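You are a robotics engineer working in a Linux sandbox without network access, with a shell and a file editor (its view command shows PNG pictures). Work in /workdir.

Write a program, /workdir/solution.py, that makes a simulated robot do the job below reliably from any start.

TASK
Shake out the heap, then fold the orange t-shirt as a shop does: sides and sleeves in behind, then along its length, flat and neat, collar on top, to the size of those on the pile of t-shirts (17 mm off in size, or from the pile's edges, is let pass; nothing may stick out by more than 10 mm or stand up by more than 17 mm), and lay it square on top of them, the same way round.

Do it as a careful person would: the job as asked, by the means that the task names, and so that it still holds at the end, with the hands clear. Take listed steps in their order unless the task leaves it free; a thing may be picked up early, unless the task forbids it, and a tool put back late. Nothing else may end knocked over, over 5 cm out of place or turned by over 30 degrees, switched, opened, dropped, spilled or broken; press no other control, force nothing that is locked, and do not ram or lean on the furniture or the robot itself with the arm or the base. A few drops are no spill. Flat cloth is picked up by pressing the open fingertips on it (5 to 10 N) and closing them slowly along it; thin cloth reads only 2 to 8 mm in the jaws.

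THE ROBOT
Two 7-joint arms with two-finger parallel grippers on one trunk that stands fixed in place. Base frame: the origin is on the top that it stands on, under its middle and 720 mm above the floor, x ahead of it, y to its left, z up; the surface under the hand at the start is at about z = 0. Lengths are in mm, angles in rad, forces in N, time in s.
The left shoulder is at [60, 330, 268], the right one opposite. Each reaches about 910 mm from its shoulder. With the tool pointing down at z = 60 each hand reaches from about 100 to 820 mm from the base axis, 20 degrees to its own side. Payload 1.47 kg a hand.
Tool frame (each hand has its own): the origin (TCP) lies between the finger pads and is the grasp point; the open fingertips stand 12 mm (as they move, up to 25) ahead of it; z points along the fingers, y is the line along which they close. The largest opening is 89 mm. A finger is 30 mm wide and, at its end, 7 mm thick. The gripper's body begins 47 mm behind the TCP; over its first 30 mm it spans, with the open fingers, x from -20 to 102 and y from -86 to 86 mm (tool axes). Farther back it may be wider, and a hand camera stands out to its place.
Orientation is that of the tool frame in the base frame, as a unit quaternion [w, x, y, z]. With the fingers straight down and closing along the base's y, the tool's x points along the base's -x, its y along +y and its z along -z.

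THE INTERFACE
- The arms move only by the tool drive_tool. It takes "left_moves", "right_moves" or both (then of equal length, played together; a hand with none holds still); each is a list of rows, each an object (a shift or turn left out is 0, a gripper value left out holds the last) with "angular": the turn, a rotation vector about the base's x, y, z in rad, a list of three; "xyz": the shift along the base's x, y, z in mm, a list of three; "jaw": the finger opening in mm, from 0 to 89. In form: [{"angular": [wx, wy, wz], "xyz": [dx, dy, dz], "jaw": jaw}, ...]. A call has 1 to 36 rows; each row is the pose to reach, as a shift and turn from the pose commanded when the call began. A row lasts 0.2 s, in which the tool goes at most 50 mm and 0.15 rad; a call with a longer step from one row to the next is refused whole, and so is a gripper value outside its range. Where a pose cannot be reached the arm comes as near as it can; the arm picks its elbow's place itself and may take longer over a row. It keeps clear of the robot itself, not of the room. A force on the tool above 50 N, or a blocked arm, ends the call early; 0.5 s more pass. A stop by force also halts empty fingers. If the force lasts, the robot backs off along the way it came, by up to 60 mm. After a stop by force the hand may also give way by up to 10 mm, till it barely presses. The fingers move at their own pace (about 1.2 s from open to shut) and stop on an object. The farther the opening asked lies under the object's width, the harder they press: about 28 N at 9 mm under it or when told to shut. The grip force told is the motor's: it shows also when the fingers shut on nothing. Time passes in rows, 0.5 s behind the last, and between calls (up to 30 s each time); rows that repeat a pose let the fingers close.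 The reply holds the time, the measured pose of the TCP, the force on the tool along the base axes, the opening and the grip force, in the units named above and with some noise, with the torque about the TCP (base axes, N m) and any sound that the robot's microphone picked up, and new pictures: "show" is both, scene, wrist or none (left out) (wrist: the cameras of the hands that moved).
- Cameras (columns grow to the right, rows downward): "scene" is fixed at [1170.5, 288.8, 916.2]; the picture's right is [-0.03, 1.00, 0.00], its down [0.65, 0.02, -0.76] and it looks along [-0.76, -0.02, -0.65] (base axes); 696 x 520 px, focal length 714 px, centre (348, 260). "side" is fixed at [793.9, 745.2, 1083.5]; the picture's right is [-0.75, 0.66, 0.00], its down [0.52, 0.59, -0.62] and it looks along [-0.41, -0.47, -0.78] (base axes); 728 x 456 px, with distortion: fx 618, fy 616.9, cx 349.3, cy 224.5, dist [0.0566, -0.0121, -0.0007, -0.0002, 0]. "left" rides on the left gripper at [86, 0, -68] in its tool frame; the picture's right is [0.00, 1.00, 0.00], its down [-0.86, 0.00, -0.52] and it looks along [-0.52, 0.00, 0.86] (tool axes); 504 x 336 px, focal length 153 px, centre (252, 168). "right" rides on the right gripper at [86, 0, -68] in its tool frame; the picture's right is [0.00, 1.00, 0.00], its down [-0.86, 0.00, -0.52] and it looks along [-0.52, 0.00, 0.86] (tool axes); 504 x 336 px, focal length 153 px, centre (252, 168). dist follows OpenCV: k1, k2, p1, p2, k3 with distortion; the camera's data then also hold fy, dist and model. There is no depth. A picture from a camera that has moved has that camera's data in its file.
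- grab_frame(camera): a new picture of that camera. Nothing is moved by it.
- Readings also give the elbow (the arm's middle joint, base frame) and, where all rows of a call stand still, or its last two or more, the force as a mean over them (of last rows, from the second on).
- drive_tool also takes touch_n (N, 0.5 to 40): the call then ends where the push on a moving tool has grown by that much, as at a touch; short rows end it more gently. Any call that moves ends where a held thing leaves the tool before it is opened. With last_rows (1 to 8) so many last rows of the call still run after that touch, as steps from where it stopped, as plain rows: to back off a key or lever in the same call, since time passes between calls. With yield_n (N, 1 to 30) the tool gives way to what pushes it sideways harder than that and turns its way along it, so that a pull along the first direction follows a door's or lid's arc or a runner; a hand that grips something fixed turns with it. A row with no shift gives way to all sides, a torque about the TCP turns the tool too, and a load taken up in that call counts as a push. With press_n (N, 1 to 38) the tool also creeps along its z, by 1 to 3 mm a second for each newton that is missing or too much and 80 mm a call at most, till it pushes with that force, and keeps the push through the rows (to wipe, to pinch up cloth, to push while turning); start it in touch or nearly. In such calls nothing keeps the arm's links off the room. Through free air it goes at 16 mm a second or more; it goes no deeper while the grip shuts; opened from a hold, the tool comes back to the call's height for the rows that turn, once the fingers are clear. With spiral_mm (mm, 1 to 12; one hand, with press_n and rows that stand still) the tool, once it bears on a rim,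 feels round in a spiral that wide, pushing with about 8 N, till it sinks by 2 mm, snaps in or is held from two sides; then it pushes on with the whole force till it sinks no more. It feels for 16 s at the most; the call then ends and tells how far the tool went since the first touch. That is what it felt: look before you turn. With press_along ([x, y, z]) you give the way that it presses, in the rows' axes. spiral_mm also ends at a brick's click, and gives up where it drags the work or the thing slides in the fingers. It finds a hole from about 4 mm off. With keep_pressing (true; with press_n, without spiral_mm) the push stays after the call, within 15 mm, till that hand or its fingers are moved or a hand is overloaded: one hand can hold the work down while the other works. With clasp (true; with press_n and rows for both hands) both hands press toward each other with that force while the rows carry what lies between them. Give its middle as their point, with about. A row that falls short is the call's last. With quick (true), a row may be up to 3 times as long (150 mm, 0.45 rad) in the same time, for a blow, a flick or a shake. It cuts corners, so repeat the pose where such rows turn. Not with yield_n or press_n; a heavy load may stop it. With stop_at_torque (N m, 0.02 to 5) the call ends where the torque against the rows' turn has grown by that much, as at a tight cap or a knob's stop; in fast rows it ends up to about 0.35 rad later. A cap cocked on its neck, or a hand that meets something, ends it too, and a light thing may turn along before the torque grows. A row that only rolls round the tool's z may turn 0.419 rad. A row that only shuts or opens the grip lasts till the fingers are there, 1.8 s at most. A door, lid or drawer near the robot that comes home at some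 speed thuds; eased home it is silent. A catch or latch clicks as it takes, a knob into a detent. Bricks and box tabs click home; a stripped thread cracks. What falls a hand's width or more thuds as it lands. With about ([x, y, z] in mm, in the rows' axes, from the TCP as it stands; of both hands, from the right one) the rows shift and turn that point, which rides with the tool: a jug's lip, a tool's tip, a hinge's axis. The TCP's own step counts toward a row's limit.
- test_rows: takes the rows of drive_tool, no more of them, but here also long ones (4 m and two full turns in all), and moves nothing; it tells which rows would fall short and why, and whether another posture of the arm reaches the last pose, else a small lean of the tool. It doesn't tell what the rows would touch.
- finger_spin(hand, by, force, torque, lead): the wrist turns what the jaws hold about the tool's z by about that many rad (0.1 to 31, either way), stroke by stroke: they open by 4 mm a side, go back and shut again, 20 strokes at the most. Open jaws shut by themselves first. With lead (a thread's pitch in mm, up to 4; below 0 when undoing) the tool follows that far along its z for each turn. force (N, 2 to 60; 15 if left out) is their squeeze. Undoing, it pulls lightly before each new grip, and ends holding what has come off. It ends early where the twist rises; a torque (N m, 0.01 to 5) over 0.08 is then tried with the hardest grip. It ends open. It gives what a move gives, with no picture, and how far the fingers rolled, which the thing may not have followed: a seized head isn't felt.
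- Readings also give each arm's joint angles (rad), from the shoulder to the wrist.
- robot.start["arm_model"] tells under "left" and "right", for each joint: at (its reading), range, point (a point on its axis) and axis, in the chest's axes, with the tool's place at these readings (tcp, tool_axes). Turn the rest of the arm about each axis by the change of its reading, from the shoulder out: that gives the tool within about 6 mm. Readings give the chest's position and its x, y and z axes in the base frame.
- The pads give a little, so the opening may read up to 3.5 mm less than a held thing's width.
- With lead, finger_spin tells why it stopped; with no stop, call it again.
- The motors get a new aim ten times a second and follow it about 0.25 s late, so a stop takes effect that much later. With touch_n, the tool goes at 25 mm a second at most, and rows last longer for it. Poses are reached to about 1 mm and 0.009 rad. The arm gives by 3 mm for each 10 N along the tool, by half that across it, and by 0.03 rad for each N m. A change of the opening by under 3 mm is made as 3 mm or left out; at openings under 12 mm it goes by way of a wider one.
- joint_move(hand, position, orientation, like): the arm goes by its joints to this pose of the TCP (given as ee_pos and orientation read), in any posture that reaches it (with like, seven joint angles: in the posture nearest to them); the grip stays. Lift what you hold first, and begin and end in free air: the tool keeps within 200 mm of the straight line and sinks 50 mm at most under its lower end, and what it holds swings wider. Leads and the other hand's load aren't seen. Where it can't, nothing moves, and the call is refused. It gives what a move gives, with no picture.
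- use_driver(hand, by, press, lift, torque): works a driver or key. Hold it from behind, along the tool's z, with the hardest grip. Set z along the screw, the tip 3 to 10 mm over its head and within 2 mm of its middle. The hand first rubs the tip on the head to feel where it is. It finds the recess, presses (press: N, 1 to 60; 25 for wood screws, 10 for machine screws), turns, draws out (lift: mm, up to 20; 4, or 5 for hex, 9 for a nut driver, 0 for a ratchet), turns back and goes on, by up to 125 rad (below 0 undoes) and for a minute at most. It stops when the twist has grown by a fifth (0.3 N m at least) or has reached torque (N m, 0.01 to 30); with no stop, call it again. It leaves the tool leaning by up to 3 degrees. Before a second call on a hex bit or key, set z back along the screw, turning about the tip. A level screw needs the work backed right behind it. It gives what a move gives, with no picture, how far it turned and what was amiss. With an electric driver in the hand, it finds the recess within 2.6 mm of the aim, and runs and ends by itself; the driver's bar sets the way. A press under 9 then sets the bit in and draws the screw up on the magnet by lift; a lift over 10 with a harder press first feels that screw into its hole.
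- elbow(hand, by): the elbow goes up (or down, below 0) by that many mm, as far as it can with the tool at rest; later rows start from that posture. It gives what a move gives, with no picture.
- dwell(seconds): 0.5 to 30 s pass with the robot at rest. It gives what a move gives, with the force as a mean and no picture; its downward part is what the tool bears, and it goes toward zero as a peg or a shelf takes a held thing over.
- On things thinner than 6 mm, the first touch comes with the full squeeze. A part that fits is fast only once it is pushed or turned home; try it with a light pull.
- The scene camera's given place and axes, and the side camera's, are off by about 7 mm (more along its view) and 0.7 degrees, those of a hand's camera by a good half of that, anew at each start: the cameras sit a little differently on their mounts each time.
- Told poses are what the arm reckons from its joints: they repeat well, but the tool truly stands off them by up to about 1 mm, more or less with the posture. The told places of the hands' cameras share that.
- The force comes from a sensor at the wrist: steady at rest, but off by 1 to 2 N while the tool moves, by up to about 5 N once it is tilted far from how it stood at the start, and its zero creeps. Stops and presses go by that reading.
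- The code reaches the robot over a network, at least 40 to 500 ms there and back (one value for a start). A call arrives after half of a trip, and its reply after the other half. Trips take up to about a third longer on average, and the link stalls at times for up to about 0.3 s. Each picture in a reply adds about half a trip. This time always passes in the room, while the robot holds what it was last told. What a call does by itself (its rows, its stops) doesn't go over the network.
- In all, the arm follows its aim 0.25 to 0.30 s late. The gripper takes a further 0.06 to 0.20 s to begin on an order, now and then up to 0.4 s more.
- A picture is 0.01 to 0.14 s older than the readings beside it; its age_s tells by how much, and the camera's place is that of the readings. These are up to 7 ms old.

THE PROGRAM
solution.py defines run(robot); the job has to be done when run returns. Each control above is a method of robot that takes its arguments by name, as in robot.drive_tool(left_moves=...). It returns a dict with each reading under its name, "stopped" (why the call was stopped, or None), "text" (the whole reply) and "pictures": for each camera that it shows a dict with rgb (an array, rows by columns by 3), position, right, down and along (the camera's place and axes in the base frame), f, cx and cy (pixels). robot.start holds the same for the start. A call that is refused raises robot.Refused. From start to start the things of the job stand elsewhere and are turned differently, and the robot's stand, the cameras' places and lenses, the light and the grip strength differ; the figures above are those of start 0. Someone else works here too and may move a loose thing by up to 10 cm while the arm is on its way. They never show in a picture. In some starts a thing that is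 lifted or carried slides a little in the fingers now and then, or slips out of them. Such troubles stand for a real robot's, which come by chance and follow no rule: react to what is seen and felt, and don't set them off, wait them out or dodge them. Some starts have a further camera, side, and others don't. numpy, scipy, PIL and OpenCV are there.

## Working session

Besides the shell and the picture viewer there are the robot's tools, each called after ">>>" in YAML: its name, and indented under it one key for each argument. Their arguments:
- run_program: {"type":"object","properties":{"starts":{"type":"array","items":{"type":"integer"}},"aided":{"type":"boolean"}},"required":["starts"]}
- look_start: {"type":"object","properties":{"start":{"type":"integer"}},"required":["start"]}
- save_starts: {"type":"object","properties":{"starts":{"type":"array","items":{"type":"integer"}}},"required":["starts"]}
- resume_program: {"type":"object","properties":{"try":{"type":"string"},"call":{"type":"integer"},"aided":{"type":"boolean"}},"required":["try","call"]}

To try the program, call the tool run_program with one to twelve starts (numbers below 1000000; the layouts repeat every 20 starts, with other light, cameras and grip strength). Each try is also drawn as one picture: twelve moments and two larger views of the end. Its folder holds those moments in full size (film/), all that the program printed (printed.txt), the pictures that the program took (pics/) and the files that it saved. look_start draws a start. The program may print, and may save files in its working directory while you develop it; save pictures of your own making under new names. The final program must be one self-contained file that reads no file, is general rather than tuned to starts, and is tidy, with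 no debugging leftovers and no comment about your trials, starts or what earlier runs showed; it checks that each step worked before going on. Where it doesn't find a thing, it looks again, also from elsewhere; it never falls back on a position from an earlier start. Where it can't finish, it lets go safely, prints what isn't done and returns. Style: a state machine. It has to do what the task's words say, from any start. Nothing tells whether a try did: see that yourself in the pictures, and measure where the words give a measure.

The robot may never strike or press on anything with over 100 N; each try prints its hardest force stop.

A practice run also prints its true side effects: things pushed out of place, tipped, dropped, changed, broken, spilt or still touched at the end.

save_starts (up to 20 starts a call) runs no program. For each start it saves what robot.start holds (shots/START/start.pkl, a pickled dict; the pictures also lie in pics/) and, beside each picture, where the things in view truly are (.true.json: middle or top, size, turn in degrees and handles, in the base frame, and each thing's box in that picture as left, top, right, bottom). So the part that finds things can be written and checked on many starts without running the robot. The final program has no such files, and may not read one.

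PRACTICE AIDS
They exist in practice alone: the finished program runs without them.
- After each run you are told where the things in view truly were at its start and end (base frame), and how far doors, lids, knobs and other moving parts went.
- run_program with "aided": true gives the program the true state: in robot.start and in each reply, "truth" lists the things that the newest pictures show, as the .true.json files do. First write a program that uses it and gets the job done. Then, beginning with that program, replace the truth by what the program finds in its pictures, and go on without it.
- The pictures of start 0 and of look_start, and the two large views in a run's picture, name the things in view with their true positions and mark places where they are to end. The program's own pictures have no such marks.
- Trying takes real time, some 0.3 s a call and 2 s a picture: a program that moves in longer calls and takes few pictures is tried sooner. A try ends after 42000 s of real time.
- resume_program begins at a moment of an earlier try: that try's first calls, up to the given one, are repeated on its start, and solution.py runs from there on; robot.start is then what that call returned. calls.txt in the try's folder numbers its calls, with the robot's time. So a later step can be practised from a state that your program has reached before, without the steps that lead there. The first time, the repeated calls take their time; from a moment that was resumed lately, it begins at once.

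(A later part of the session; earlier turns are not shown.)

```bash
cd /workdir; ls; ls dev src runs | head -100; wc -l src/*; cat dev/x2.py
```

```text
__pycache__
dev
mock
pics
runs
shots
solution.py
src
start0
view
dev:
build.sh
caps.py
e0.py
e1.py
e2.py
e3.py
ed.py
env.py
geo.py
head.py
heap_heap.npy
kin.py
layouts.json
layouts.py
lib0.py
logwrap.py
mock.py
mont.py
plot.py
says.py
showlog.py
sol007.py
src007
strip.py
study.py
trace.py
whyhook.py
x1.py
x2.py
xlib.py

runs:
002_start2
003_start2
003_start7
004_start2
005_start1
005_start10
005_start11
005_start12
005_start2
005_start22
005_start27
005_start5
005_start6
005_start7
005_start8
005_start9
006_start0
006_start1
006_start13
006_start14
006_start2
006_start3
006_start4
006_start7
007_start0
007_start1
007_start10
007_start11
007_start12
007_start13
007_start2
007_start4
007_start5
007_start6
007_start8
007_start9
008_start1
009_start9

src:
a_head.py
b_arm.py
c_plan.py
d_see.py
e_move.py
f_shape.py
g_paths.py
h_job.py
   92 src/a_head.py
  135 src/b_arm.py
  280 src/c_plan.py
  318 src/d_see.py
  186 src/e_move.py
  106 src/f_shape.py
  213 src/g_paths.py
  253 src/h_job.py
 1583 total
RUNS=[22,27,42,47,28,31,30,35,36,29,21,39]
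LIMIT=7300
I=RUNS.index(start_no()) if start_no() in RUNS else start_no()%12
SHOW={'on':False}
_drive=Hands.drive
def _d(s,rows,**o):
    if SHOW['on'] and not o.get('press_n'): o['show']='wrist'
    return _drive(s,rows,**o)
Hands.drive=_d
# (forward, z, pace, lateral, arc); pace>50 is quick
LAYS={'base':[(0,421,48),(436,0,32)],
 'quick':[(0,435,48),(415,28,140),(415,28,140),(436,0,12)],
 'C':[(0,421,48),(80,350,32),(0,290,32),(20,200,32),(235,195,40),(436,0,32)],
 'arc':[(0,440,48,0,1),(0,421,48,0,1),(210,210,32,0,1),(330,100,32),(436,0,32)],
 'arcquick':[(0,445,48,0,1),(0,435,8,0,1),(300,130,130,0,.6),(300,130,130,0,.6),(436,0,32)],
 'drag':[(-90,421,48),(60,270,32),(170,265,32),(436,0,32)],
 'wiggle':[(0,421,48),(110,310,32),(115,305,40,70),(135,285,40,-70),(155,270,40,50),(175,255,40,0),(436,0,32)],
 'brush':[(200,430,48),(40,250,40),(130,470,48),(0,435,40),(415,28,140),(415,28,140),(436,0,12)],
 'drop':[(0,421,48),(50,380,32),(130,200,100),(130,200,100),(240,190,40),(436,0,32)]}
def lay_keys(K,steps):
    out={}
    for h in HANDS:
        k=K[h]; T=unit(k[6,:2]-k[7,:2]); o=unit(k[6,:2]-K[other_hand(h)][6,:2]); rows=[]
        for f,z,pace,*rest in steps:
            lat,arc=(list(rest)+[0,0])[:2]; p=np.clip(1-z/421,0,1); r=k[6]+(k[7]-k[6])*p
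            r[:2]=k[6,:2]-T*f+left_of(T)*lat-o*arc*16; r[2]=z
            rows.append(turned(r,arc*.6*np.sign(left_of(o)@T)))
        out[h]=np.array(rows)
    return out
def lay_ok(job,keys):
    c=np.maximum(steps_between(np.array(list(keys.values())),40.,.2),1); B={}; m=[]
    for h,k in keys.items():
        arm=job.planner.arms[h]; P,R=tool_poses(arm,subdivide(k,c)); q=job.hands.joints(h)[None]; Q=[]
        for p,r in zip(P,R): q,miss=arm.step(q,p[None],r[None],6); Q.append(q[0]); m.append(30-10*miss[0])
        g,B[h]=job.planner.clearance(h,np.array(Q)); m.append(g.min())
    return min(m+[job.planner.between_arms(B).min()])
def do_lay(job,name,place):
    K=job.cloth.keys; steps=LAYS[name]; keys=lay_keys(K,steps); m=lay_ok(job,keys)
    if m<-12 and name!='base': job.hands.robot.say('skip',name,round(m)); return None
    for quick,g in itertools.groupby(range(len(steps)),key=lambda i:steps[i][2]>50):
        g=list(g); st=job.hands.follow({h:keys[h][g] for h in HANDS},[steps[i][2] for i in g],**({'quick':True} if quick else {}))
        if st: raise Setback('lay stopped '+st)
    return report(job,'lay '+name,place)
def lift(job):
    st=job.hands.follow(lay_keys(job.cloth.keys,[(380,150,48),(150,420,48),(0,480,48),(0,482,1)]),[48,48,48,.7])
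    if st: raise Setback('lift stopped '+st)
def spread(self):
    grips=hem_grips(self.patch,self.hem)
    place,plan=self.places.plan_spreading(grips,self.hem.angle,self.patch.print_area>800)
    self.hands.robot.say('PLACE',np.round(place.origin),round(np.degrees(place.angle)))
    self.cloth.take(plan,self.patch); self.expected=place.world([220,0]),480
    if self.spreads: self.shake_and_lay(length(grips[0]-grips[1])-10,1); self.spreads+=1; return 'inspect'
    self.spreads+=1
    left,right=(self.cloth.keys[h][5:,:2] for h in HANDS); apart=unit(left-right)*(length(grips[0]-grips[1])-10-length(left-right))[:,None]/2; left+=apart; right-=apart
    if not self.cloth.carry(4,5,FAST): raise Setback('lost')
    self.cloth.spread(5); self.hands.shake([0,0,-100],1)
    self.cloth._go(lambda k:[raised(k[6],50)],FAST)
    names=list(LAYS)[1:]; names=names[I%8:]+names[:I%8]; score={}
    for n in names:
        L=do_lay(self,n,place)
        if L is not None: score[n]=np.minimum(abs(L[2:4,1]-L[4,1]),230).sum()-2*max(400-L[4,0],0)
        if self.hands.fingertips('left')[2]<100: lift(self)
    best=max(score,key=score.get) if I%2 and score else 'base'
    do_lay(self,best,place); self.cloth.release()
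    return 'inspect'
Job.spread=spread
_inspect=Job.inspect
def inspect(self):
    if not self.spreads: return _inspect(self)
    patch=self.look_at_shirt(*self.expected); self.expected=None,None; t=truth_of(self,('left','right','scene')); b=true_body(t); self.hem=self.body=b; report(self,'laid',b,t)
    if patch.print_area<800 and b.reach>390 and b.width>280 or self.spreads>2: return 'fold_sides'
    return 'spread'
Job.inspect=inspect
EDGE=[Pinch(36,8,24,2.5),Pinch(28,2,14,2.5),Pinch(36,6,22,0,.45,8),Pinch(30,-2,12,0,.15,2)]
STRIP=[Pinch(42,10,28,1,.1),Pinch(32,2,16,2,.1),Pinch(42,6,24,0,.5,10)]
def gesture_release(job,base,mode,tag):
    c=job.cloth; SHOW['on']=True
    c._go(lambda k:[k[-3],k[-3]],(3,FAST))
    if mode==0: c._go(lambda k:[k[-2],raised(k[-2],18)],(12,15))
    else:
        def iron(k):
            a=k[-3].copy(); f=unit(k[-2,:2]-k[-4,:2]); a[2]=base+(4,4,9)[mode]; a[4]=0; b=a.copy(); b[:2]+=f*52; return [a,b]
        c._go(iron,(12,10)); c._go(lambda k:[raised(iron(k)[1],25)],15)
    SHOW['on']=False; c._go(lambda k:[k[-1]],FAST); c.keys={}
_go0=Handling._go
def take_show(job,plan):
    job.cloth.take(plan,job.patch)
    for h in job.cloth.keys: job.hands.robot.grab_frame(camera=h)
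    job.hands.robot.say('JAWS',[job.hands.width(h) for h in job.cloth.keys])
def do_fold(job,tracks,base,mode,tag):
    take_show(job,job.planner.best_plan([tracks])[0]); SHOW['on']=True
    try:
        pace=min(STEADY,length(tracks[-1][6,:2]-tracks[-1][4,:2])/9); job.cloth.carry(4,5,pace); job.cloth.carry(6,6,pace)
    finally: SHOW['on']=False
    gesture_release(job,base,mode,tag)
def unroll(job,side,mode):
    b=job.body; P=b.world([345,side*138]); inw=b.angle-side*np.pi/2; d=direction(inw); base=PILE_TOP if job.pile.distance(P)<-5 else 0
    air=[[(15,25),(75,22)],[(10,90),(50,25)],[(10,90),(60,14),(20,10)]][mode]; end=(85,58,4)[mode]
    pl=Pinch(40,0,0,4); tr=track(*pl.keys(P,inw,base),*[key(P+d*x,z+base,inw) for x,z in air],*Pinch(36,0,0,4).release_keys(P+d*end,inw,inw,base+4))
    job.cloth.take(job.planner.best_plan([[tr]])[0],job.patch); job.cloth.carry(4,4+len(air),22); job.cloth.release()
def fold_sides(self):
    say=self.hands.robot.say; b=self.body; todo=[s for s in SIDES if not self.folds[s]]
    if not todo: return 'fold_length'
    side=min(todo,key=lambda s:self.pile.distance(b.world([220,s*159]))); n=2-len(todo); self.folds[side]+=1
    t=truth_of(self,('left','right','scene')); P=np.array(t['own_corners'],float)[:,:2]
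    if n:
        hem=P[np.argmax(side*b.local(P[:2])[:,1])]; o=hem-side*b.left*b.width/2; b=self.body=Body(o,heading(np.array(t['neck'][:2])-o),b.width,b.reach)
    tip=true_tips(t,b)[side]; drawn=None
    if side*tip[1]<205:
        mode=(I//2+n)%3; say('UNROLL',side,mode); unroll(self,side,mode)
        self.look_at_shirt(b.world([220,0]),460); report(self,'unrolled',b); drawn=b.world([318,side*222])
    stations=np.arange(30,120,4.); station=stations[np.argmax(self.eyes.room.table.distance(b.world(grid(stations,[side*b.width/2])))<-16)]
    e0=np.array([station,np.nanmedian(self.patch.extent(b,station+np.array([-8,0,8]),1,side))]); e1=sleeve_end(self.patch,b,side)
    v0,v1,mode,over=(I+n*2)%4,(I+1+n*2)%4,(I//4+n)%3,(0,30)[(I//2+n)%2]
    say('SIDE',side,'pinch',v0,v1,'release',mode,'over',over,np.round([e0,e1]).tolist())
    trs=[]
    for e,v,dr in((e0,v0,None),(e1,v1,drawn)):
        tk=EDGE[v]; dp=replace(DROP_EDGE,depth=tk.depth,start=tk.depth-18); E=b.world(e); a=e[0] if dr is None else 318
        if dr is not None: dr=b.world([e[0],side*222]); a=e[0]
        tr=fold_track(tk,dp,E,b.world([a,side*FOLDED_WIDTH/2]),6,dr,over)
        if self.pile.distance(b.world(e-[0,side*20]))<-5: tr[:5,2]+=PILE_TOP
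        trs.append(tr)
    do_fold(self,trs,6,mode,'side')
    self.look_at_shirt(b.world([220,0]),440,z=5.); report(self,'side done',b)
    return 'fold_sides'
Job.fold_sides=fold_sides
def fold_length(self):
    g=globals(); v,mode=I%3,(I//3)%3; tk=g['TAKE_STRIP']=STRIP[v]; g['DROP_STRIP']=replace(DROP_STRIP,depth=tk.depth,start=tk.depth-20)
    end=I//2%2; g['packet_grips']=lambda size:([[size[0]/2-11 if end else -size[0]/2,s*(size[1]/2-26)] for s in SIDES],np.pi*end)
    strip=fit_body(self.patch,self.body); hems=strip.local(hem_grips(self.patch,strip,24)); batch=Frame(strip.origin[None],np.array([strip.angle]))
    drag=max(DRAGS,key=lambda d:self.places.length_scores(batch,strip.reach,d)[0]); self.hands.robot.say('HALF pinch',v,'release',mode,'drag',drag)
    do_fold(self,hem_over_tracks(strip,hems,strip.reach,drag),14,mode,'half')
    self.body=Body(strip.world([strip.reach/2-drag,0]),strip.angle,strip.width,strip.reach/2); return 'stack'
Job.fold_length=fold_length
def stack(self):
    g=globals(); v=I%2+(I//4==1); tk=g['TAKE_PACKET']=[Pinch(50,12,30,0,.25),Pinch(46,2,22,0,.58,20),Pinch(40,2,20,0,.15)][v]; g['DROP_PACKET']=replace(DROP_PACKET,depth=tk.depth,start=tk.depth-32)
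    patch=self.look_at_shirt(self.body.world([self.body.reach/2,0]),240,z=10.); packet=square_up(patch,self.body.angle); report(self,'packet',packet)
    self.hands.robot.say('STACK end',I//2%2,'pinch',v)
    take_show(self,self.planner.best_plan(stack_jobs(packet,self.pile,*packet_grips(packet.size)),orders=[HANDS])[0]); SHOW['on']=True
    try:
        for i in(4,5,6,7): self.cloth.carry(i,i,STEADY if i<7 else 22); self.hands.robot.grab_frame(camera='scene')
    finally: SHOW['on']=False
    gesture_release(self,PILE_TOP,0,'stack'); return 'check'
Job.stack=stack
def check(self):
    self.look_at_shirt(self.pile.origin,240,z=PILE_TOP+10); report(self,'stacked',self.pile); self.hands.robot.grab_frame(camera='scene')
    (g0,g1),inw=packet_grips(np.array([225.,183])); tr=[]
    for a,b in(g0,g1):
        P=self.pile.world([a*.82,b]); k=Pinch(40,0,0,0).keys(P,self.pile.angle,PILE_TOP+28); tr.append(track(*k,*k[::-1]))
    plan=self.planner.best_plan([tr],tries=0)[0]
    if plan.margin>TIGHTEST and _time.time()-self.hands.robot._t<LIMIT+300:
        c=self.cloth; c.keys=plan.keys; self.hands.travel(plan.starts); c._go(lambda k:[k[1]],20)
        for _ in range(2): self.hands.drive({h:[{}]*4 for h in HANDS},press_n=15,press_along=[0.,0.,-1.])
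        self.hands.robot.say('PAT',[np.round(self.hands.fingertips(h)).tolist() for h in HANDS],[np.round(self.hands.force(h)[2]) for h in HANDS])
        c._go(lambda k:[k[0]],30); c.keys={}; self.look_at_shirt(self.pile.origin,240,z=PILE_TOP+10); report(self,'patted',self.pile)
    return 'done'
Job.check=check
```

```bash
cd /workdir; cat src/a_head.py src/b_arm.py src/c_plan.py
```

```text
"""Shakes out the orange t-shirt, folds it as a shop does and lays it on the pile.

Lengths are in mm, angles in rad, forces in N, all in the robot's base frame.
"""
import itertools
from dataclasses import dataclass, replace

import cv2
import numpy as np
from scipy import ndimage
from scipy.optimize import least_squares
from scipy.spatial.transform import Rotation

HANDS = ("left", "right")
UP = np.array([0.0, 0.0, 1.0])


class Setback(Exception):
    """A step did not work out; the state machine looks again and carries on from what it sees."""


# ---------------------------------------------------------------- plane geometry

def unit(v):
    v = np.asarray(v, float)
    return v / np.maximum(np.linalg.norm(v, axis=-1, keepdims=True), 1e-9)


def heading(v):
    v = np.asarray(v, float)
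    return np.arctan2(v[..., 1], v[..., 0])


def direction(angle):
    return np.stack([np.cos(angle), np.sin(angle)], -1)


def left_of(v):
    v = np.asarray(v, float)
    return np.stack([-v[..., 1], v[..., 0]], -1)


def wrap(angle, period=2 * np.pi):
    return (angle + period / 2) % period - period / 2


def length(v):
    return np.linalg.norm(v, axis=-1)


def at_height(xy, z):
    xy = np.asarray(xy, float)[..., :2]
    return np.concatenate([xy, np.broadcast_to(z, xy.shape[:-1])[..., None]], -1)


@dataclass
class Frame:
    """A place on the table with a forward direction; local points are (ahead, to the left)."""
    origin: np.ndarray
    angle: float

    @property
    def ahead(self):
        return direction(self.angle)

    @property
    def left(self):
        return left_of(self.ahead)

    def world(self, local):
        local = np.asarray(local, float)
        return self.origin + local[..., :1] * self.ahead + local[..., 1:2] * self.left

    def local(self, points):
        offset = np.asarray(points, float)[..., :2] - self.origin
        return np.stack([offset @ self.ahead, offset @ self.left], -1)


@dataclass
class Box(Frame):
    """A rectangle about its origin, up to a height."""
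    size: np.ndarray = None
    top: float = 0.0

    def distance(self, points):
        """Signed distance in the plane from the outline, below 0 inside."""
        over = np.abs(self.local(points)) - self.size / 2
        return length(np.maximum(over, 0)) + np.minimum(over.max(-1), 0)

    def corners(self):
        return self.world(np.array([[1, 1], [1, -1], [-1, -1], [-1, 1]]) * self.size / 2)


# ---------------------------------------------------------------- the arms' shape and reach

# (link, from, to, radius) with all joints at zero; from the shoulder, y toward the robot's middle
LINK_CAPSULES = [
    (0, (0, 0, -225), (0, 0, -110), 48), (1, (0, 0, -60), (0, 0, -60), 50), (1, (0, -12, 0), (0, 30, 0), 50),
    (2, (0, 76, 0), (0, 70, 95), 43), (2, (0, 30, 130), (0, 0, 190), 44),
    (3, (10, 0, 245), (52, 0, 293), 45),
    (4, (52, -62, 293), (-15, -55, 365), 40), (4, (-25, -15, 410), (-25, 0, 460), 42),
    (5, (-25, -20, 500), (-25, -58, 545), 38), (5, (-25, -68, 590), (-25, -66, 635), 38),
    (6, (-25, 0, 635), (-60, 0, 630), 44), (6, (-101, 0, 622), (-101, 0, 735), 45)]
# (centre in the tool frame, radius), with the fingers half open
HAND_BALLS = [((0, 22, -85), 42), ((0, -22, -85), 42), ((-26, 0, -92), 28), ((48, 0, -100), 26), ((81, 0, -76), 26),
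              ((0, 46, -45), 24), ((0, -46, -45), 24), ((0, 16, 6), 17), ((0, -16, 6), 17)]
POST_BALLS = ([((0, 0, 15), 46)] + [((x, 0, 60), 38) for x in (18, -30, -85)]
              + [((-48, 0, z), 26) for z in range(100, 900, 40)])
JOINT_MM = 200.0     # what a radian of room at a joint's limit counts as, in mm of clearance


def rotation_vectors(matrices):
    return Rotation.from_matrix(matrices.reshape(-1, 3, 3)).as_rotvec().reshape(matrices.shape[:-1])


def rotation_matrices(vectors):
    return Rotation.from_rotvec(vectors.reshape(-1, 3)).as_matrix().reshape(vectors.shape + (3,))


def ball_gap(centres, radii, others, other_radii):
    """The smallest gap between two sets of balls; leading axes are broadcast."""
    a, b = centres.astype(np.float32), others.astype(np.float32)
    a = np.concatenate([-2 * a, np.einsum("...i,...i", a, a)[..., None] + 1, np.ones_like(a[..., :1])], -1)
    b = np.concatenate([b, np.ones_like(b[..., :1]), np.einsum("...i,...i", b, b)[..., None]], -1)
    gaps = np.sqrt(a @ np.ascontiguousarray(np.swapaxes(b, -1, -2)))
    gaps -= (radii[:, None] + other_radii).astype(np.float32)
    return gaps.reshape(gaps.shape[:-2] + (-1,)).min(-1).astype(float)


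class Arm:
    """Kinematics of one arm for many postures at once."""

    def __init__(self, start, hand):
        model, chest = start["arm_model"][hand], np.array(start["chest position"], float)
        axes = np.array(start["chest axes"], float)
        self.limits = np.array(model["range"], float)
        self._set(np.array(model["point"]) @ axes + chest, np.array(model["axis"]) @ axes,
                  np.array(model["tcp"]) @ axes + chest, (np.array(model["tool_axes"]) @ axes).T)
        turns, shifts = self._links(-np.array([model["at"]], float))
        self._set(*(part[0] for part in self._geometry(turns, shifts)))
        self.shoulder = self.points[0]
        inward = np.array([1, -np.sign(self.shoulder[1]), 1])
        balls = []
        for link, a, b, radius in LINK_CAPSULES:
            count = int(np.ceil(length(np.subtract(b, a)) / (1.3 * radius))) + 1
            balls += [(link, self.shoulder + p * inward, radius) for p in np.linspace(a, b, count)]
        balls += [(7, self.tcp + self.tool @ centre, radius) for centre, radius in HAND_BALLS]
        self.ball_link, self.ball_centre, self.radii = (np.array(part) for part in zip(*balls))
        self.is_finger = np.arange(len(balls)) >= len(balls) - 2

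    def _set(self, points, axes, tcp, tool):
        self.points, self.axes, self.tcp = points, unit(axes), tcp
        self.tool = Rotation.from_matrix(tool).as_matrix()
        self.cross = np.cross(np.eye(3)[None], self.axes[:, None])

    def _links(self, q):
        turns, shifts = np.empty((len(q), 8, 3, 3)), np.zeros((len(q), 8, 3))
        turns[:, 0] = np.eye(3)
        own = (np.eye(3) + np.sin(q)[..., None, None] * self.cross
               + (1 - np.cos(q))[..., None, None] * (self.cross @ self.cross))
        for i in range(7):
            turns[:, i + 1] = turns[:, i] @ own[:, i]
            shifts[:, i + 1] = shifts[:, i] + (turns[:, i] - turns[:, i + 1]) @ self.points[i]
        return turns, shifts

    def _geometry(self, turns, shifts):
        points = np.einsum("nkij,kj->nki", turns[:, :7], self.points) + shifts[:, :7]
        axes = np.einsum("nkij,kj->nki", turns[:, :7], self.axes)
        return points, axes, turns[:, 7] @ self.tcp + shifts[:, 7], turns[:, 7] @ self.tool

    def pose(self, q):
        return self._geometry(*self._links(q))[2:]

    def balls(self, q):
        turns, shifts = self._links(q.reshape(-1, 7))
        centres = np.concatenate([self.ball_centre[self.ball_link == link] @ np.swapaxes(turns[:, link], 1, 2)
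                                  + shifts[:, link, None] for link in range(8)], 1)
        return centres.reshape(q.shape[:-1] + centres.shape[1:])

    def step(self, q, position, turn, rounds=3):
        """The postures that the controller reaches from q, and by how many mm they miss."""
        for i in range(rounds + 1):
            points, axes, tcp, tool = self._geometry(*self._links(q))
            miss = turn @ np.swapaxes(tool, 1, 2)
            error = np.concatenate([(position - tcp) / 1000, np.stack(
                [miss[:, 2, 1] - miss[:, 1, 2], miss[:, 0, 2] - miss[:, 2, 0], miss[:, 1, 0] - miss[:, 0, 1]], 1) / 2], 1)
            if i == rounds:
                return q, 1000 * length(error[:, :3]) + 150 * length(error[:, 3:])
            jacobian = np.concatenate([np.cross(axes, tcp[:, None] - points) / 1000, axes], 2)
            gram = np.swapaxes(jacobian, 1, 2) @ jacobian + 1e-4 * np.eye(6)
            change = (jacobian @ np.linalg.solve(gram, error[..., None]))[..., 0]
            q = q + change * np.minimum(1, 0.6 / np.maximum(np.abs(change).max(1, keepdims=True), 1e-9))

    def posture(self, position, turn):
        """Elbow-up postures with the arm in one upright plane, and by how many mm they miss."""
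        upper, fore, hand = np.diff([self.points[1], self.points[3], self.points[5], self.tcp], axis=0)[:, ::2]
        wrist = position - turn[:, :, 2] * hand[1] - self.shoulder
        azimuth = heading(wrist)
        lean = np.arctan2((turn[:, :2, 2] * direction(azimuth)).sum(1), -turn[:, 2, 2])
        out, up = length(wrist[:, :2]) + hand[0] * np.cos(lean), wrist[:, 2] + hand[0] * np.sin(lean)
        a, b = length(upper), length(fore)
        bend = np.arccos(np.clip((out ** 2 + up ** 2 - a * a - b * b) / (2 * a * b), -0.95, 0.99))
        q = np.zeros((len(position), 7))
        q[:, 0] = azimuth * self.axes[0, 2]
        q[:, 1] = np.arctan2(out, up) - np.arctan2(b * np.sin(bend), a + b * np.cos(bend)) - np.arctan2(*upper)
        q[:, 3] = bend + np.arctan2(*upper) - np.arctan2(*fore)
        q[:, 5] = np.pi - lean - q[:, 1] - q[:, 3]
        roll = np.swapaxes(self.pose(q)[1], 1, 2) @ turn
        q[:, 6] = heading(roll[:, :2, 0]) * (self.axes[6] @ self.tool[:, 2])
        return self.step(q, position, turn, 4)

    def follow(self, positions, turns):
        """The postures along paths (paths by steps by ...), and by how many mm they miss."""
        reached = [self.posture(positions[:, 0], turns[:, 0])]
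        for i in range(1, positions.shape[1]):
            reached.append(self.step(reached[-1][0], positions[:, i], turns[:, i]))
        return (np.stack(part, 1) for part in zip(*reached))

    def joint_room(self, q):
        """Room to the joints' limits and to the stretched elbow, in mm of clearance."""
        room = np.minimum(q - self.limits[:, 0], self.limits[:, 1] - q).min(-1)
        return JOINT_MM * np.minimum(room, q[..., 3] - 0.6)

    def self_gap(self, balls):
        near, far = self.ball_link <= 2, self.ball_link >= 6
        return ball_gap(balls[..., near, :], self.radii[near], balls[..., far, :], self.radii[far])


# ---------------------------------------------------------------- planning of hand paths
# A track is an array of keys, each [x, y of the fingertips, height of their lowest corner, heading of the closing
# line, lean of the fingers along that line and across it, 1 where the hand may lean any way, opening of the jaws].

TIP = 25.0               # from the TCP to the half-shut fingertips
FINGER_WIDTH, FINGER_THICKNESS = 30.0, 7.0
MOST_PITCH = 0.55
FURNITURE_TOP = 320.0    # the arms stay above this wherever the floor is not seen beside the table
SAFE = 0.0               # margins are in mm beyond the clearance that is asked for
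COMFORT, AMPLE = 14.0, 25.0
TIGHTEST = -8.0          # the least margin with which a path is still taken; the balls are then just apart
# how far a hand may be turned, leant and pitched away from its track, to gain room
TAKING_PLAY, CARRYING_PLAY, DROPPING_PLAY = (0.5, 0.0, 0.5), (0.7, 0.8, 0.6), (0.5, 0.35, 0.5)


def other_hand(hand):
    return HANDS[1 - HANDS.index(hand)]


def worth(margin):
    """Clearance is worth having up to a point, and lacking it costs dearly."""
    return np.where(margin < SAFE, 3 * margin - 10 - 100 * (margin < TIGHTEST), 0.6 * np.minimum(margin, AMPLE))


def key(xy, z, closing, lean=0.0, pitch=0.0, free=0.0, opening=0.0):
    xy = np.asarray(xy, float)
    return np.stack(np.broadcast_arrays(xy[..., 0], xy[..., 1], z, closing, lean, pitch, free, opening), -1).astype(float)


def track(*keys):
    return np.stack(np.broadcast_arrays(*keys), -2)


def raised(keys, by):
    return keys + by * np.eye(8)[2]


def opened(keys, opening):
    return keys + (opening - keys[..., 7:]) * np.eye(8)[7]


def turned(keys, by):
    """The same fingertip path and lean with the hand turned about the upright."""
    by = np.asarray(by)[..., None]
    keys = keys + by * np.eye(8)[3]
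    keys[..., 4:6] = keys[..., 4:6] * np.cos(by) - left_of(keys[..., 4:6]) * np.sin(by)
    return keys


def subdivide(keys, counts):
    parts = [keys[..., i, None, :] + (keys[..., i + 1, None, :] - keys[..., i, None, :])
             * (np.arange(1, n + 1) / n)[:, None] for i, n in enumerate(counts) if n]
    return np.concatenate([keys[..., :1, :]] + parts, -2)


def steps_between(keys, mm=80.0, rad=0.35):
    """Into how many steps each leg is cut for checking; legs that hardly move are left out."""
    change = np.diff(keys, axis=-2)
    need = np.maximum(length(change[..., :3]) / mm, length(change[..., 3:6]) / rad)
    return np.ceil(need.max(tuple(range(need.ndim - 1))) - 0.15).astype(int)


def corner_drop(turns, opening):
    """How far the lowest corner of the fingertips lies under their middle."""
    return np.abs(turns[..., 2, 0]) * FINGER_WIDTH / 2 + np.abs(turns[..., 2, 1]) * (opening / 2 + FINGER_THICKNESS)


def tool_poses(arm, keys):
    """TCP positions and orientations for keys, leaning as far as the arm's reach asks for."""
    offset = keys[..., :2] - arm.shoulder[:2]
    radial, closing = unit(offset), direction(keys[..., 3])
    across = left_of(closing)
    wished = keys[..., 4:5] * closing + keys[..., 5:6] * across
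    leans = np.linspace(-0.9, 1.2, 43)
    out = length(offset)[..., None] - 272 * np.sin(leans) - 76 * np.cos(leans)
    up = keys[..., 2:3] + 272 * np.cos(leans) - 76 * np.sin(leans) - arm.shoulder[2]
    span = np.hypot(out, up)
    extra = leans - (wished * radial).sum(-1, keepdims=True)
    strain = np.maximum(np.maximum(span - 615, 195 - span), np.maximum(130 - out, 0)) + 25 * np.abs(extra)
    weight = np.exp(strain.min(-1, keepdims=True) - strain)
    need = (weight * extra).sum(-1) / weight.sum(-1)
    share = (radial * across).sum(-1)
    pitch = np.clip(need * share / np.maximum(share ** 2, 0.3), -MOST_PITCH - keys[..., 5], MOST_PITCH - keys[..., 5])
    free = keys[..., 6:7]
    lean = wished + (1 - free) * pitch[..., None] * across + free * need[..., None] * radial
    upright = np.stack([at_height(across, 0), at_height(closing, 0), np.broadcast_to(-UP, keys[..., :3].shape)], -1)
    turns = rotation_matrices(at_height(-left_of(lean), 0)) @ upright
    return keys[..., :3] - TIP * turns[..., 2] + corner_drop(turns, keys[..., 7])[..., None] * UP, turns


def leaning_apart(tracks):
    """Hands that work close together point at each other a little, which keeps the wrists apart."""
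    tracks = [t.copy() for t in tracks]
    for own, other in itertools.permutations(tracks, 2):
        toward = other[..., :2] - own[..., :2]
        lean = np.clip((200 - length(toward)) / 300, 0, 0.25)
        own[..., 5] += lean * (unit(toward) * left_of(direction(own[..., 3]))).sum(-1)
    return tracks


@dataclass
class Plan:
    """The track of each hand that works, and the postures in which both arms begin."""
    keys: dict
    starts: dict
    margin: float
    cost: float

    @property
    def score(self):
        return worth(self.margin) - self.cost

    @property
    def promise(self):
        """The score to be hoped for once the hands have been leant out of the way."""
        return min(self.margin, AMPLE) / 2 + 2 * min(self.margin + 50, 0) - self.cost


class Planner:
    """Rates paths by their clearance from the room, the pile and the robot itself."""

    def __init__(self, start):
        self.arms = {hand: Arm(start, hand) for hand in HANDS}
        self.post = np.array([c for c, _ in POST_BALLS], float), np.array([r for _, r in POST_BALLS], float)
        self.room = None
        self.pile = None
        self.rests = {hand: self._rest_postures(hand) for hand in HANDS}

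    def clearance(self, hand, q):
        """The margins of each posture, one for each kind of obstacle, and the arm's balls."""
        arm = self.arms[hand]
        balls = arm.balls(q)
        moving = arm.ball_link >= 2
        centres, radii, finger = balls[..., moving, :], arm.radii[moving], arm.is_finger[moving]
        bottom = centres[..., 2] - radii
        gaps = [arm.joint_room(q) - 6, arm.self_gap(balls) - 15, ball_gap(centres, radii, *self.post) - 12,
                np.where(finger, np.inf, 2 * bottom - 4).min(-1)]
        if self.room is not None:
            beside = self.room.furniture_distance(centres) - radii - 10
            gaps.append(np.maximum(beside, bottom - FURNITURE_TOP)[..., arm.ball_link[moving] > 2].min(-1))
        if self.pile is not None:
            gap = np.maximum(self.pile.distance(centres) - radii, bottom - self.pile.top)
            gaps.append(np.where(finger, 4 * gap + 40, 2 * gap - 4).min(-1))
        return np.stack(gaps, -1), balls

    def between_arms(self, balls):
        return ball_gap(balls["left"], self.arms["left"].radii, balls["right"], self.arms["right"].radii) - 10

    def rate(self, hand, keys, counts):
        """Margins (by path, step and kind), first postures and balls for a batch of one hand's tracks."""
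        postures, miss = self.arms[hand].follow(*tool_poses(self.arms[hand], subdivide(keys, counts)))
        margins, balls = self.clearance(hand, postures)
        return np.concatenate([margins, AMPLE + 5 - 10 * miss[..., None]], -1), postures[:, 0], balls

    def options(self, tracks, turns=(0.0, np.pi), orders=None):
        """All plans for each of a batch of jobs; tracks holds one or two arrays (jobs by keys by 8).

        The hands may swap tracks, and each may be turned by any of turns.
        """
        tracks, jobs = leaning_apart(tracks), len(tracks[0])
        counts = steps_between(np.array(tracks))
        variants = [np.concatenate([turned(t, turn) for turn in turns]) for t in tracks]
        found = [[] for _ in range(jobs)]
        for hands in orders or itertools.permutations(HANDS, len(tracks)):
            rated = {hand: (keys, *self.rate(hand, keys, counts)) for hand, keys in zip(hands, variants)}
            for choice in itertools.product(range(len(turns)), repeat=len(hands)):
                keys, margins, starts, balls = ({hand: rated[hand][part][c * jobs:(c + 1) * jobs] for hand, c in zip(hands, choice)}
                                                for part in range(4))
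                cost = sum(0.5 * np.abs(starts[hand][:, 6]) + 12 * abs(wrap(turns[c], np.pi)) for hand, c in zip(hands, choice))
                if len(hands) == 2:
                    gap = self.between_arms(balls).min(-1)
                else:
                    idle = other_hand(hands[0])
                    gaps = self.between_arms({**balls, idle: self.arms[idle].balls(self.rests[idle])[:, None, None]}).min(-1)
                    rest = np.argmax(np.minimum(gaps, 2 * AMPLE), 0)
                    gap, starts[idle] = gaps[rest, np.arange(jobs)], self.rests[idle][rest]
                margin = np.min([gap] + [m.min((1, 2)) for m in margins.values()], 0)
                for job in range(jobs):
                    found[job].append(Plan({hand: k[job] for hand, k in keys.items()},
                                           {hand: q[job] for hand, q in starts.items()}, margin[job], cost[job]))
        return found

    def promises(self, tracks, **freedom):
        """For each of a batch of jobs, what its best plan promises."""
        return np.array([max(plan.promise for plan in plans) for first in range(0, len(tracks[0]), 18)
                         for plans in self.options([t[first:first + 18] for t in tracks], **freedom)])

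    def ease(self, plan):
        """Turns and leans the hands, key by key, as little as gives their tracks room."""
        hands, keys = list(plan.keys), np.array(list(plan.keys.values()))
        last = keys.shape[1] - 7
        phase = np.clip(np.arange(keys.shape[1]) - 3, 0, last)
        spread = np.array([TAKING_PLAY] + [CARRYING_PLAY] * (last - 1) + [DROPPING_PLAY])
        counts = steps_between(keys)
        counts[3:-3] = np.maximum(counts[3:-3], 3)
        resting = {hand: self.arms[hand].balls(q) for hand, q in plan.starts.items()}

        def try_out(xs):
            change = (np.tanh(xs).reshape(len(xs), len(hands), -1, 3) * spread)[:, :, phase]
            eased = turned(keys, change[..., 0])
            eased[..., 4:6] += change[..., 1:]
            rated = [self.rate(hand, eased[:, i], counts) for i, hand in enumerate(hands)]
            gaps = self.between_arms({**resting, **{hand: r[2] for hand, r in zip(hands, rated)}})
            margins = np.concatenate([gaps] + [r[0].reshape(len(xs), -1) for r in rated], 1)
            lack = np.maximum(COMFORT - margins, 0)
            return np.concatenate([lack * (1 + np.minimum(lack, 30) / 10), 6 * xs], 1), eased

        def slopes(x):
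            misses = try_out(x + 0.05 * np.eye(len(x) + 1, len(x)))[0]
            return (misses[:-1] - misses[-1]).T / 0.05

        x = least_squares(lambda x: try_out(x[None])[0][0], np.zeros(len(hands) * spread.size), slopes, max_nfev=12, ftol=0.02).x
        return self.checked(replace(plan, keys=dict(zip(hands, try_out(x[None])[1][0])), cost=plan.cost + np.tanh(x) @ np.tanh(x)))

    def checked(self, plan):
        """The plan with its margin found in small steps."""
        counts = steps_between(np.array(list(plan.keys.values())), 30.0, 0.13)
        balls, starts, margins = {hand: self.arms[hand].balls(q) for hand, q in plan.starts.items()}, dict(plan.starts), []
        for hand, keys in plan.keys.items():
            own, (starts[hand],), balls[hand] = self.rate(hand, keys[None], counts)
            margins.append(own.min())
        return Plan(plan.keys, starts, min(self.between_arms(balls).min(), *margins), plan.cost)

    def best_plan(self, jobs, costs=0.0, tries=4, **freedom):
        """The best plan for any of several jobs, each a list of tracks; and that job's number."""
        plans = []
        options = self.options([np.array(role) for role in zip(*jobs)], **freedom)
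        for number, cost in enumerate(np.broadcast_to(costs, len(jobs))):
            plans += [(replace(plan, cost=plan.cost + cost), number) for plan in options[number]]
        plan, number = max(plans, key=lambda entry: entry[0].score)
        best = self.checked(plan), number
        for plan, number in sorted(plans, key=lambda entry: -entry[0].promise)[:tries]:
            if best[0].score < worth(COMFORT) - plan.cost - 6:
                best = max(best, (self.ease(plan), number), key=lambda entry: entry[0].score)
        return best

    def posture(self, hand, keys):
        return self.arms[hand].posture(*tool_poses(self.arms[hand], keys))[0]

    def lookout(self, hand, radius=380, inward=0.2, z=440, turn=0.3, pitch=0.4):
        """A high pose from which the hand's camera overlooks the table."""
        shoulder = self.arms[hand].shoulder[:2]
        side = -np.sign(shoulder[1])
        return key(shoulder + radius * direction(side * inward), z, side * (inward + turn) - np.pi / 2, pitch=pitch, free=1)

    def _rest_postures(self, hand):
        return self.posture(hand, np.array([self.lookout(hand), self.lookout(hand, 380, -0.45, 450, 0.9, 0.3),
                                            self.lookout(hand, 270, -0.1, 560, 0.3, 0.2), self.lookout(hand, 420, -1.1, 480, 0.9, 0.3)]))

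    def route(self, now, goals):
        """Legs (hand, posture) that take the arms, one at a time, to their goals; and the route's margin."""
        known = {}

        def leg_margin(hand, start, end, other):
            name = hand, start.tobytes(), end.tobytes(), other.tobytes()
            if name not in known:
                postures = np.linspace(start, end, 14)
                margins, balls = self.clearance(hand, postures)
                heights = self.arms[hand].pose(postures)[0][:, 2]
                gaps = self.between_arms({hand: balls, other_hand(hand): self.arms[other_hand(hand)].balls(other)})
                margins = np.minimum(margins.min(-1), gaps)
                known[name] = min(margins.min() - min(margins[0], 0), heights.min() - min(*heights[[0, -1]], 170) + 35)
            return known[name]

        best = -np.inf, None, None
        for detours in sorted(itertools.product(range(5), repeat=2), key=np.count_nonzero):
            for first, then in itertools.product(itertools.permutations(HANDS), repeat=2):
                steps = [(hand, self.rests[hand][i - 1]) for hand, i in zip(first, detours) if i]
                state, legs, margin = dict(now), [], AMPLE
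                for hand, end in steps + [(hand, goals[hand]) for hand in then]:
                    if np.abs(end - state[hand]).max() > 0.03:
                        margin = min(margin, leg_margin(hand, state[hand], end, state[other_hand(hand)]))
                        state[hand] = end
                        legs.append((hand, end))
                best = max(best, (worth(margin) - 4 * len(legs), margin, legs), key=lambda route: route[0])
            if best[1] > AMPLE / 2:
                break
        return best[2], best[1]
```

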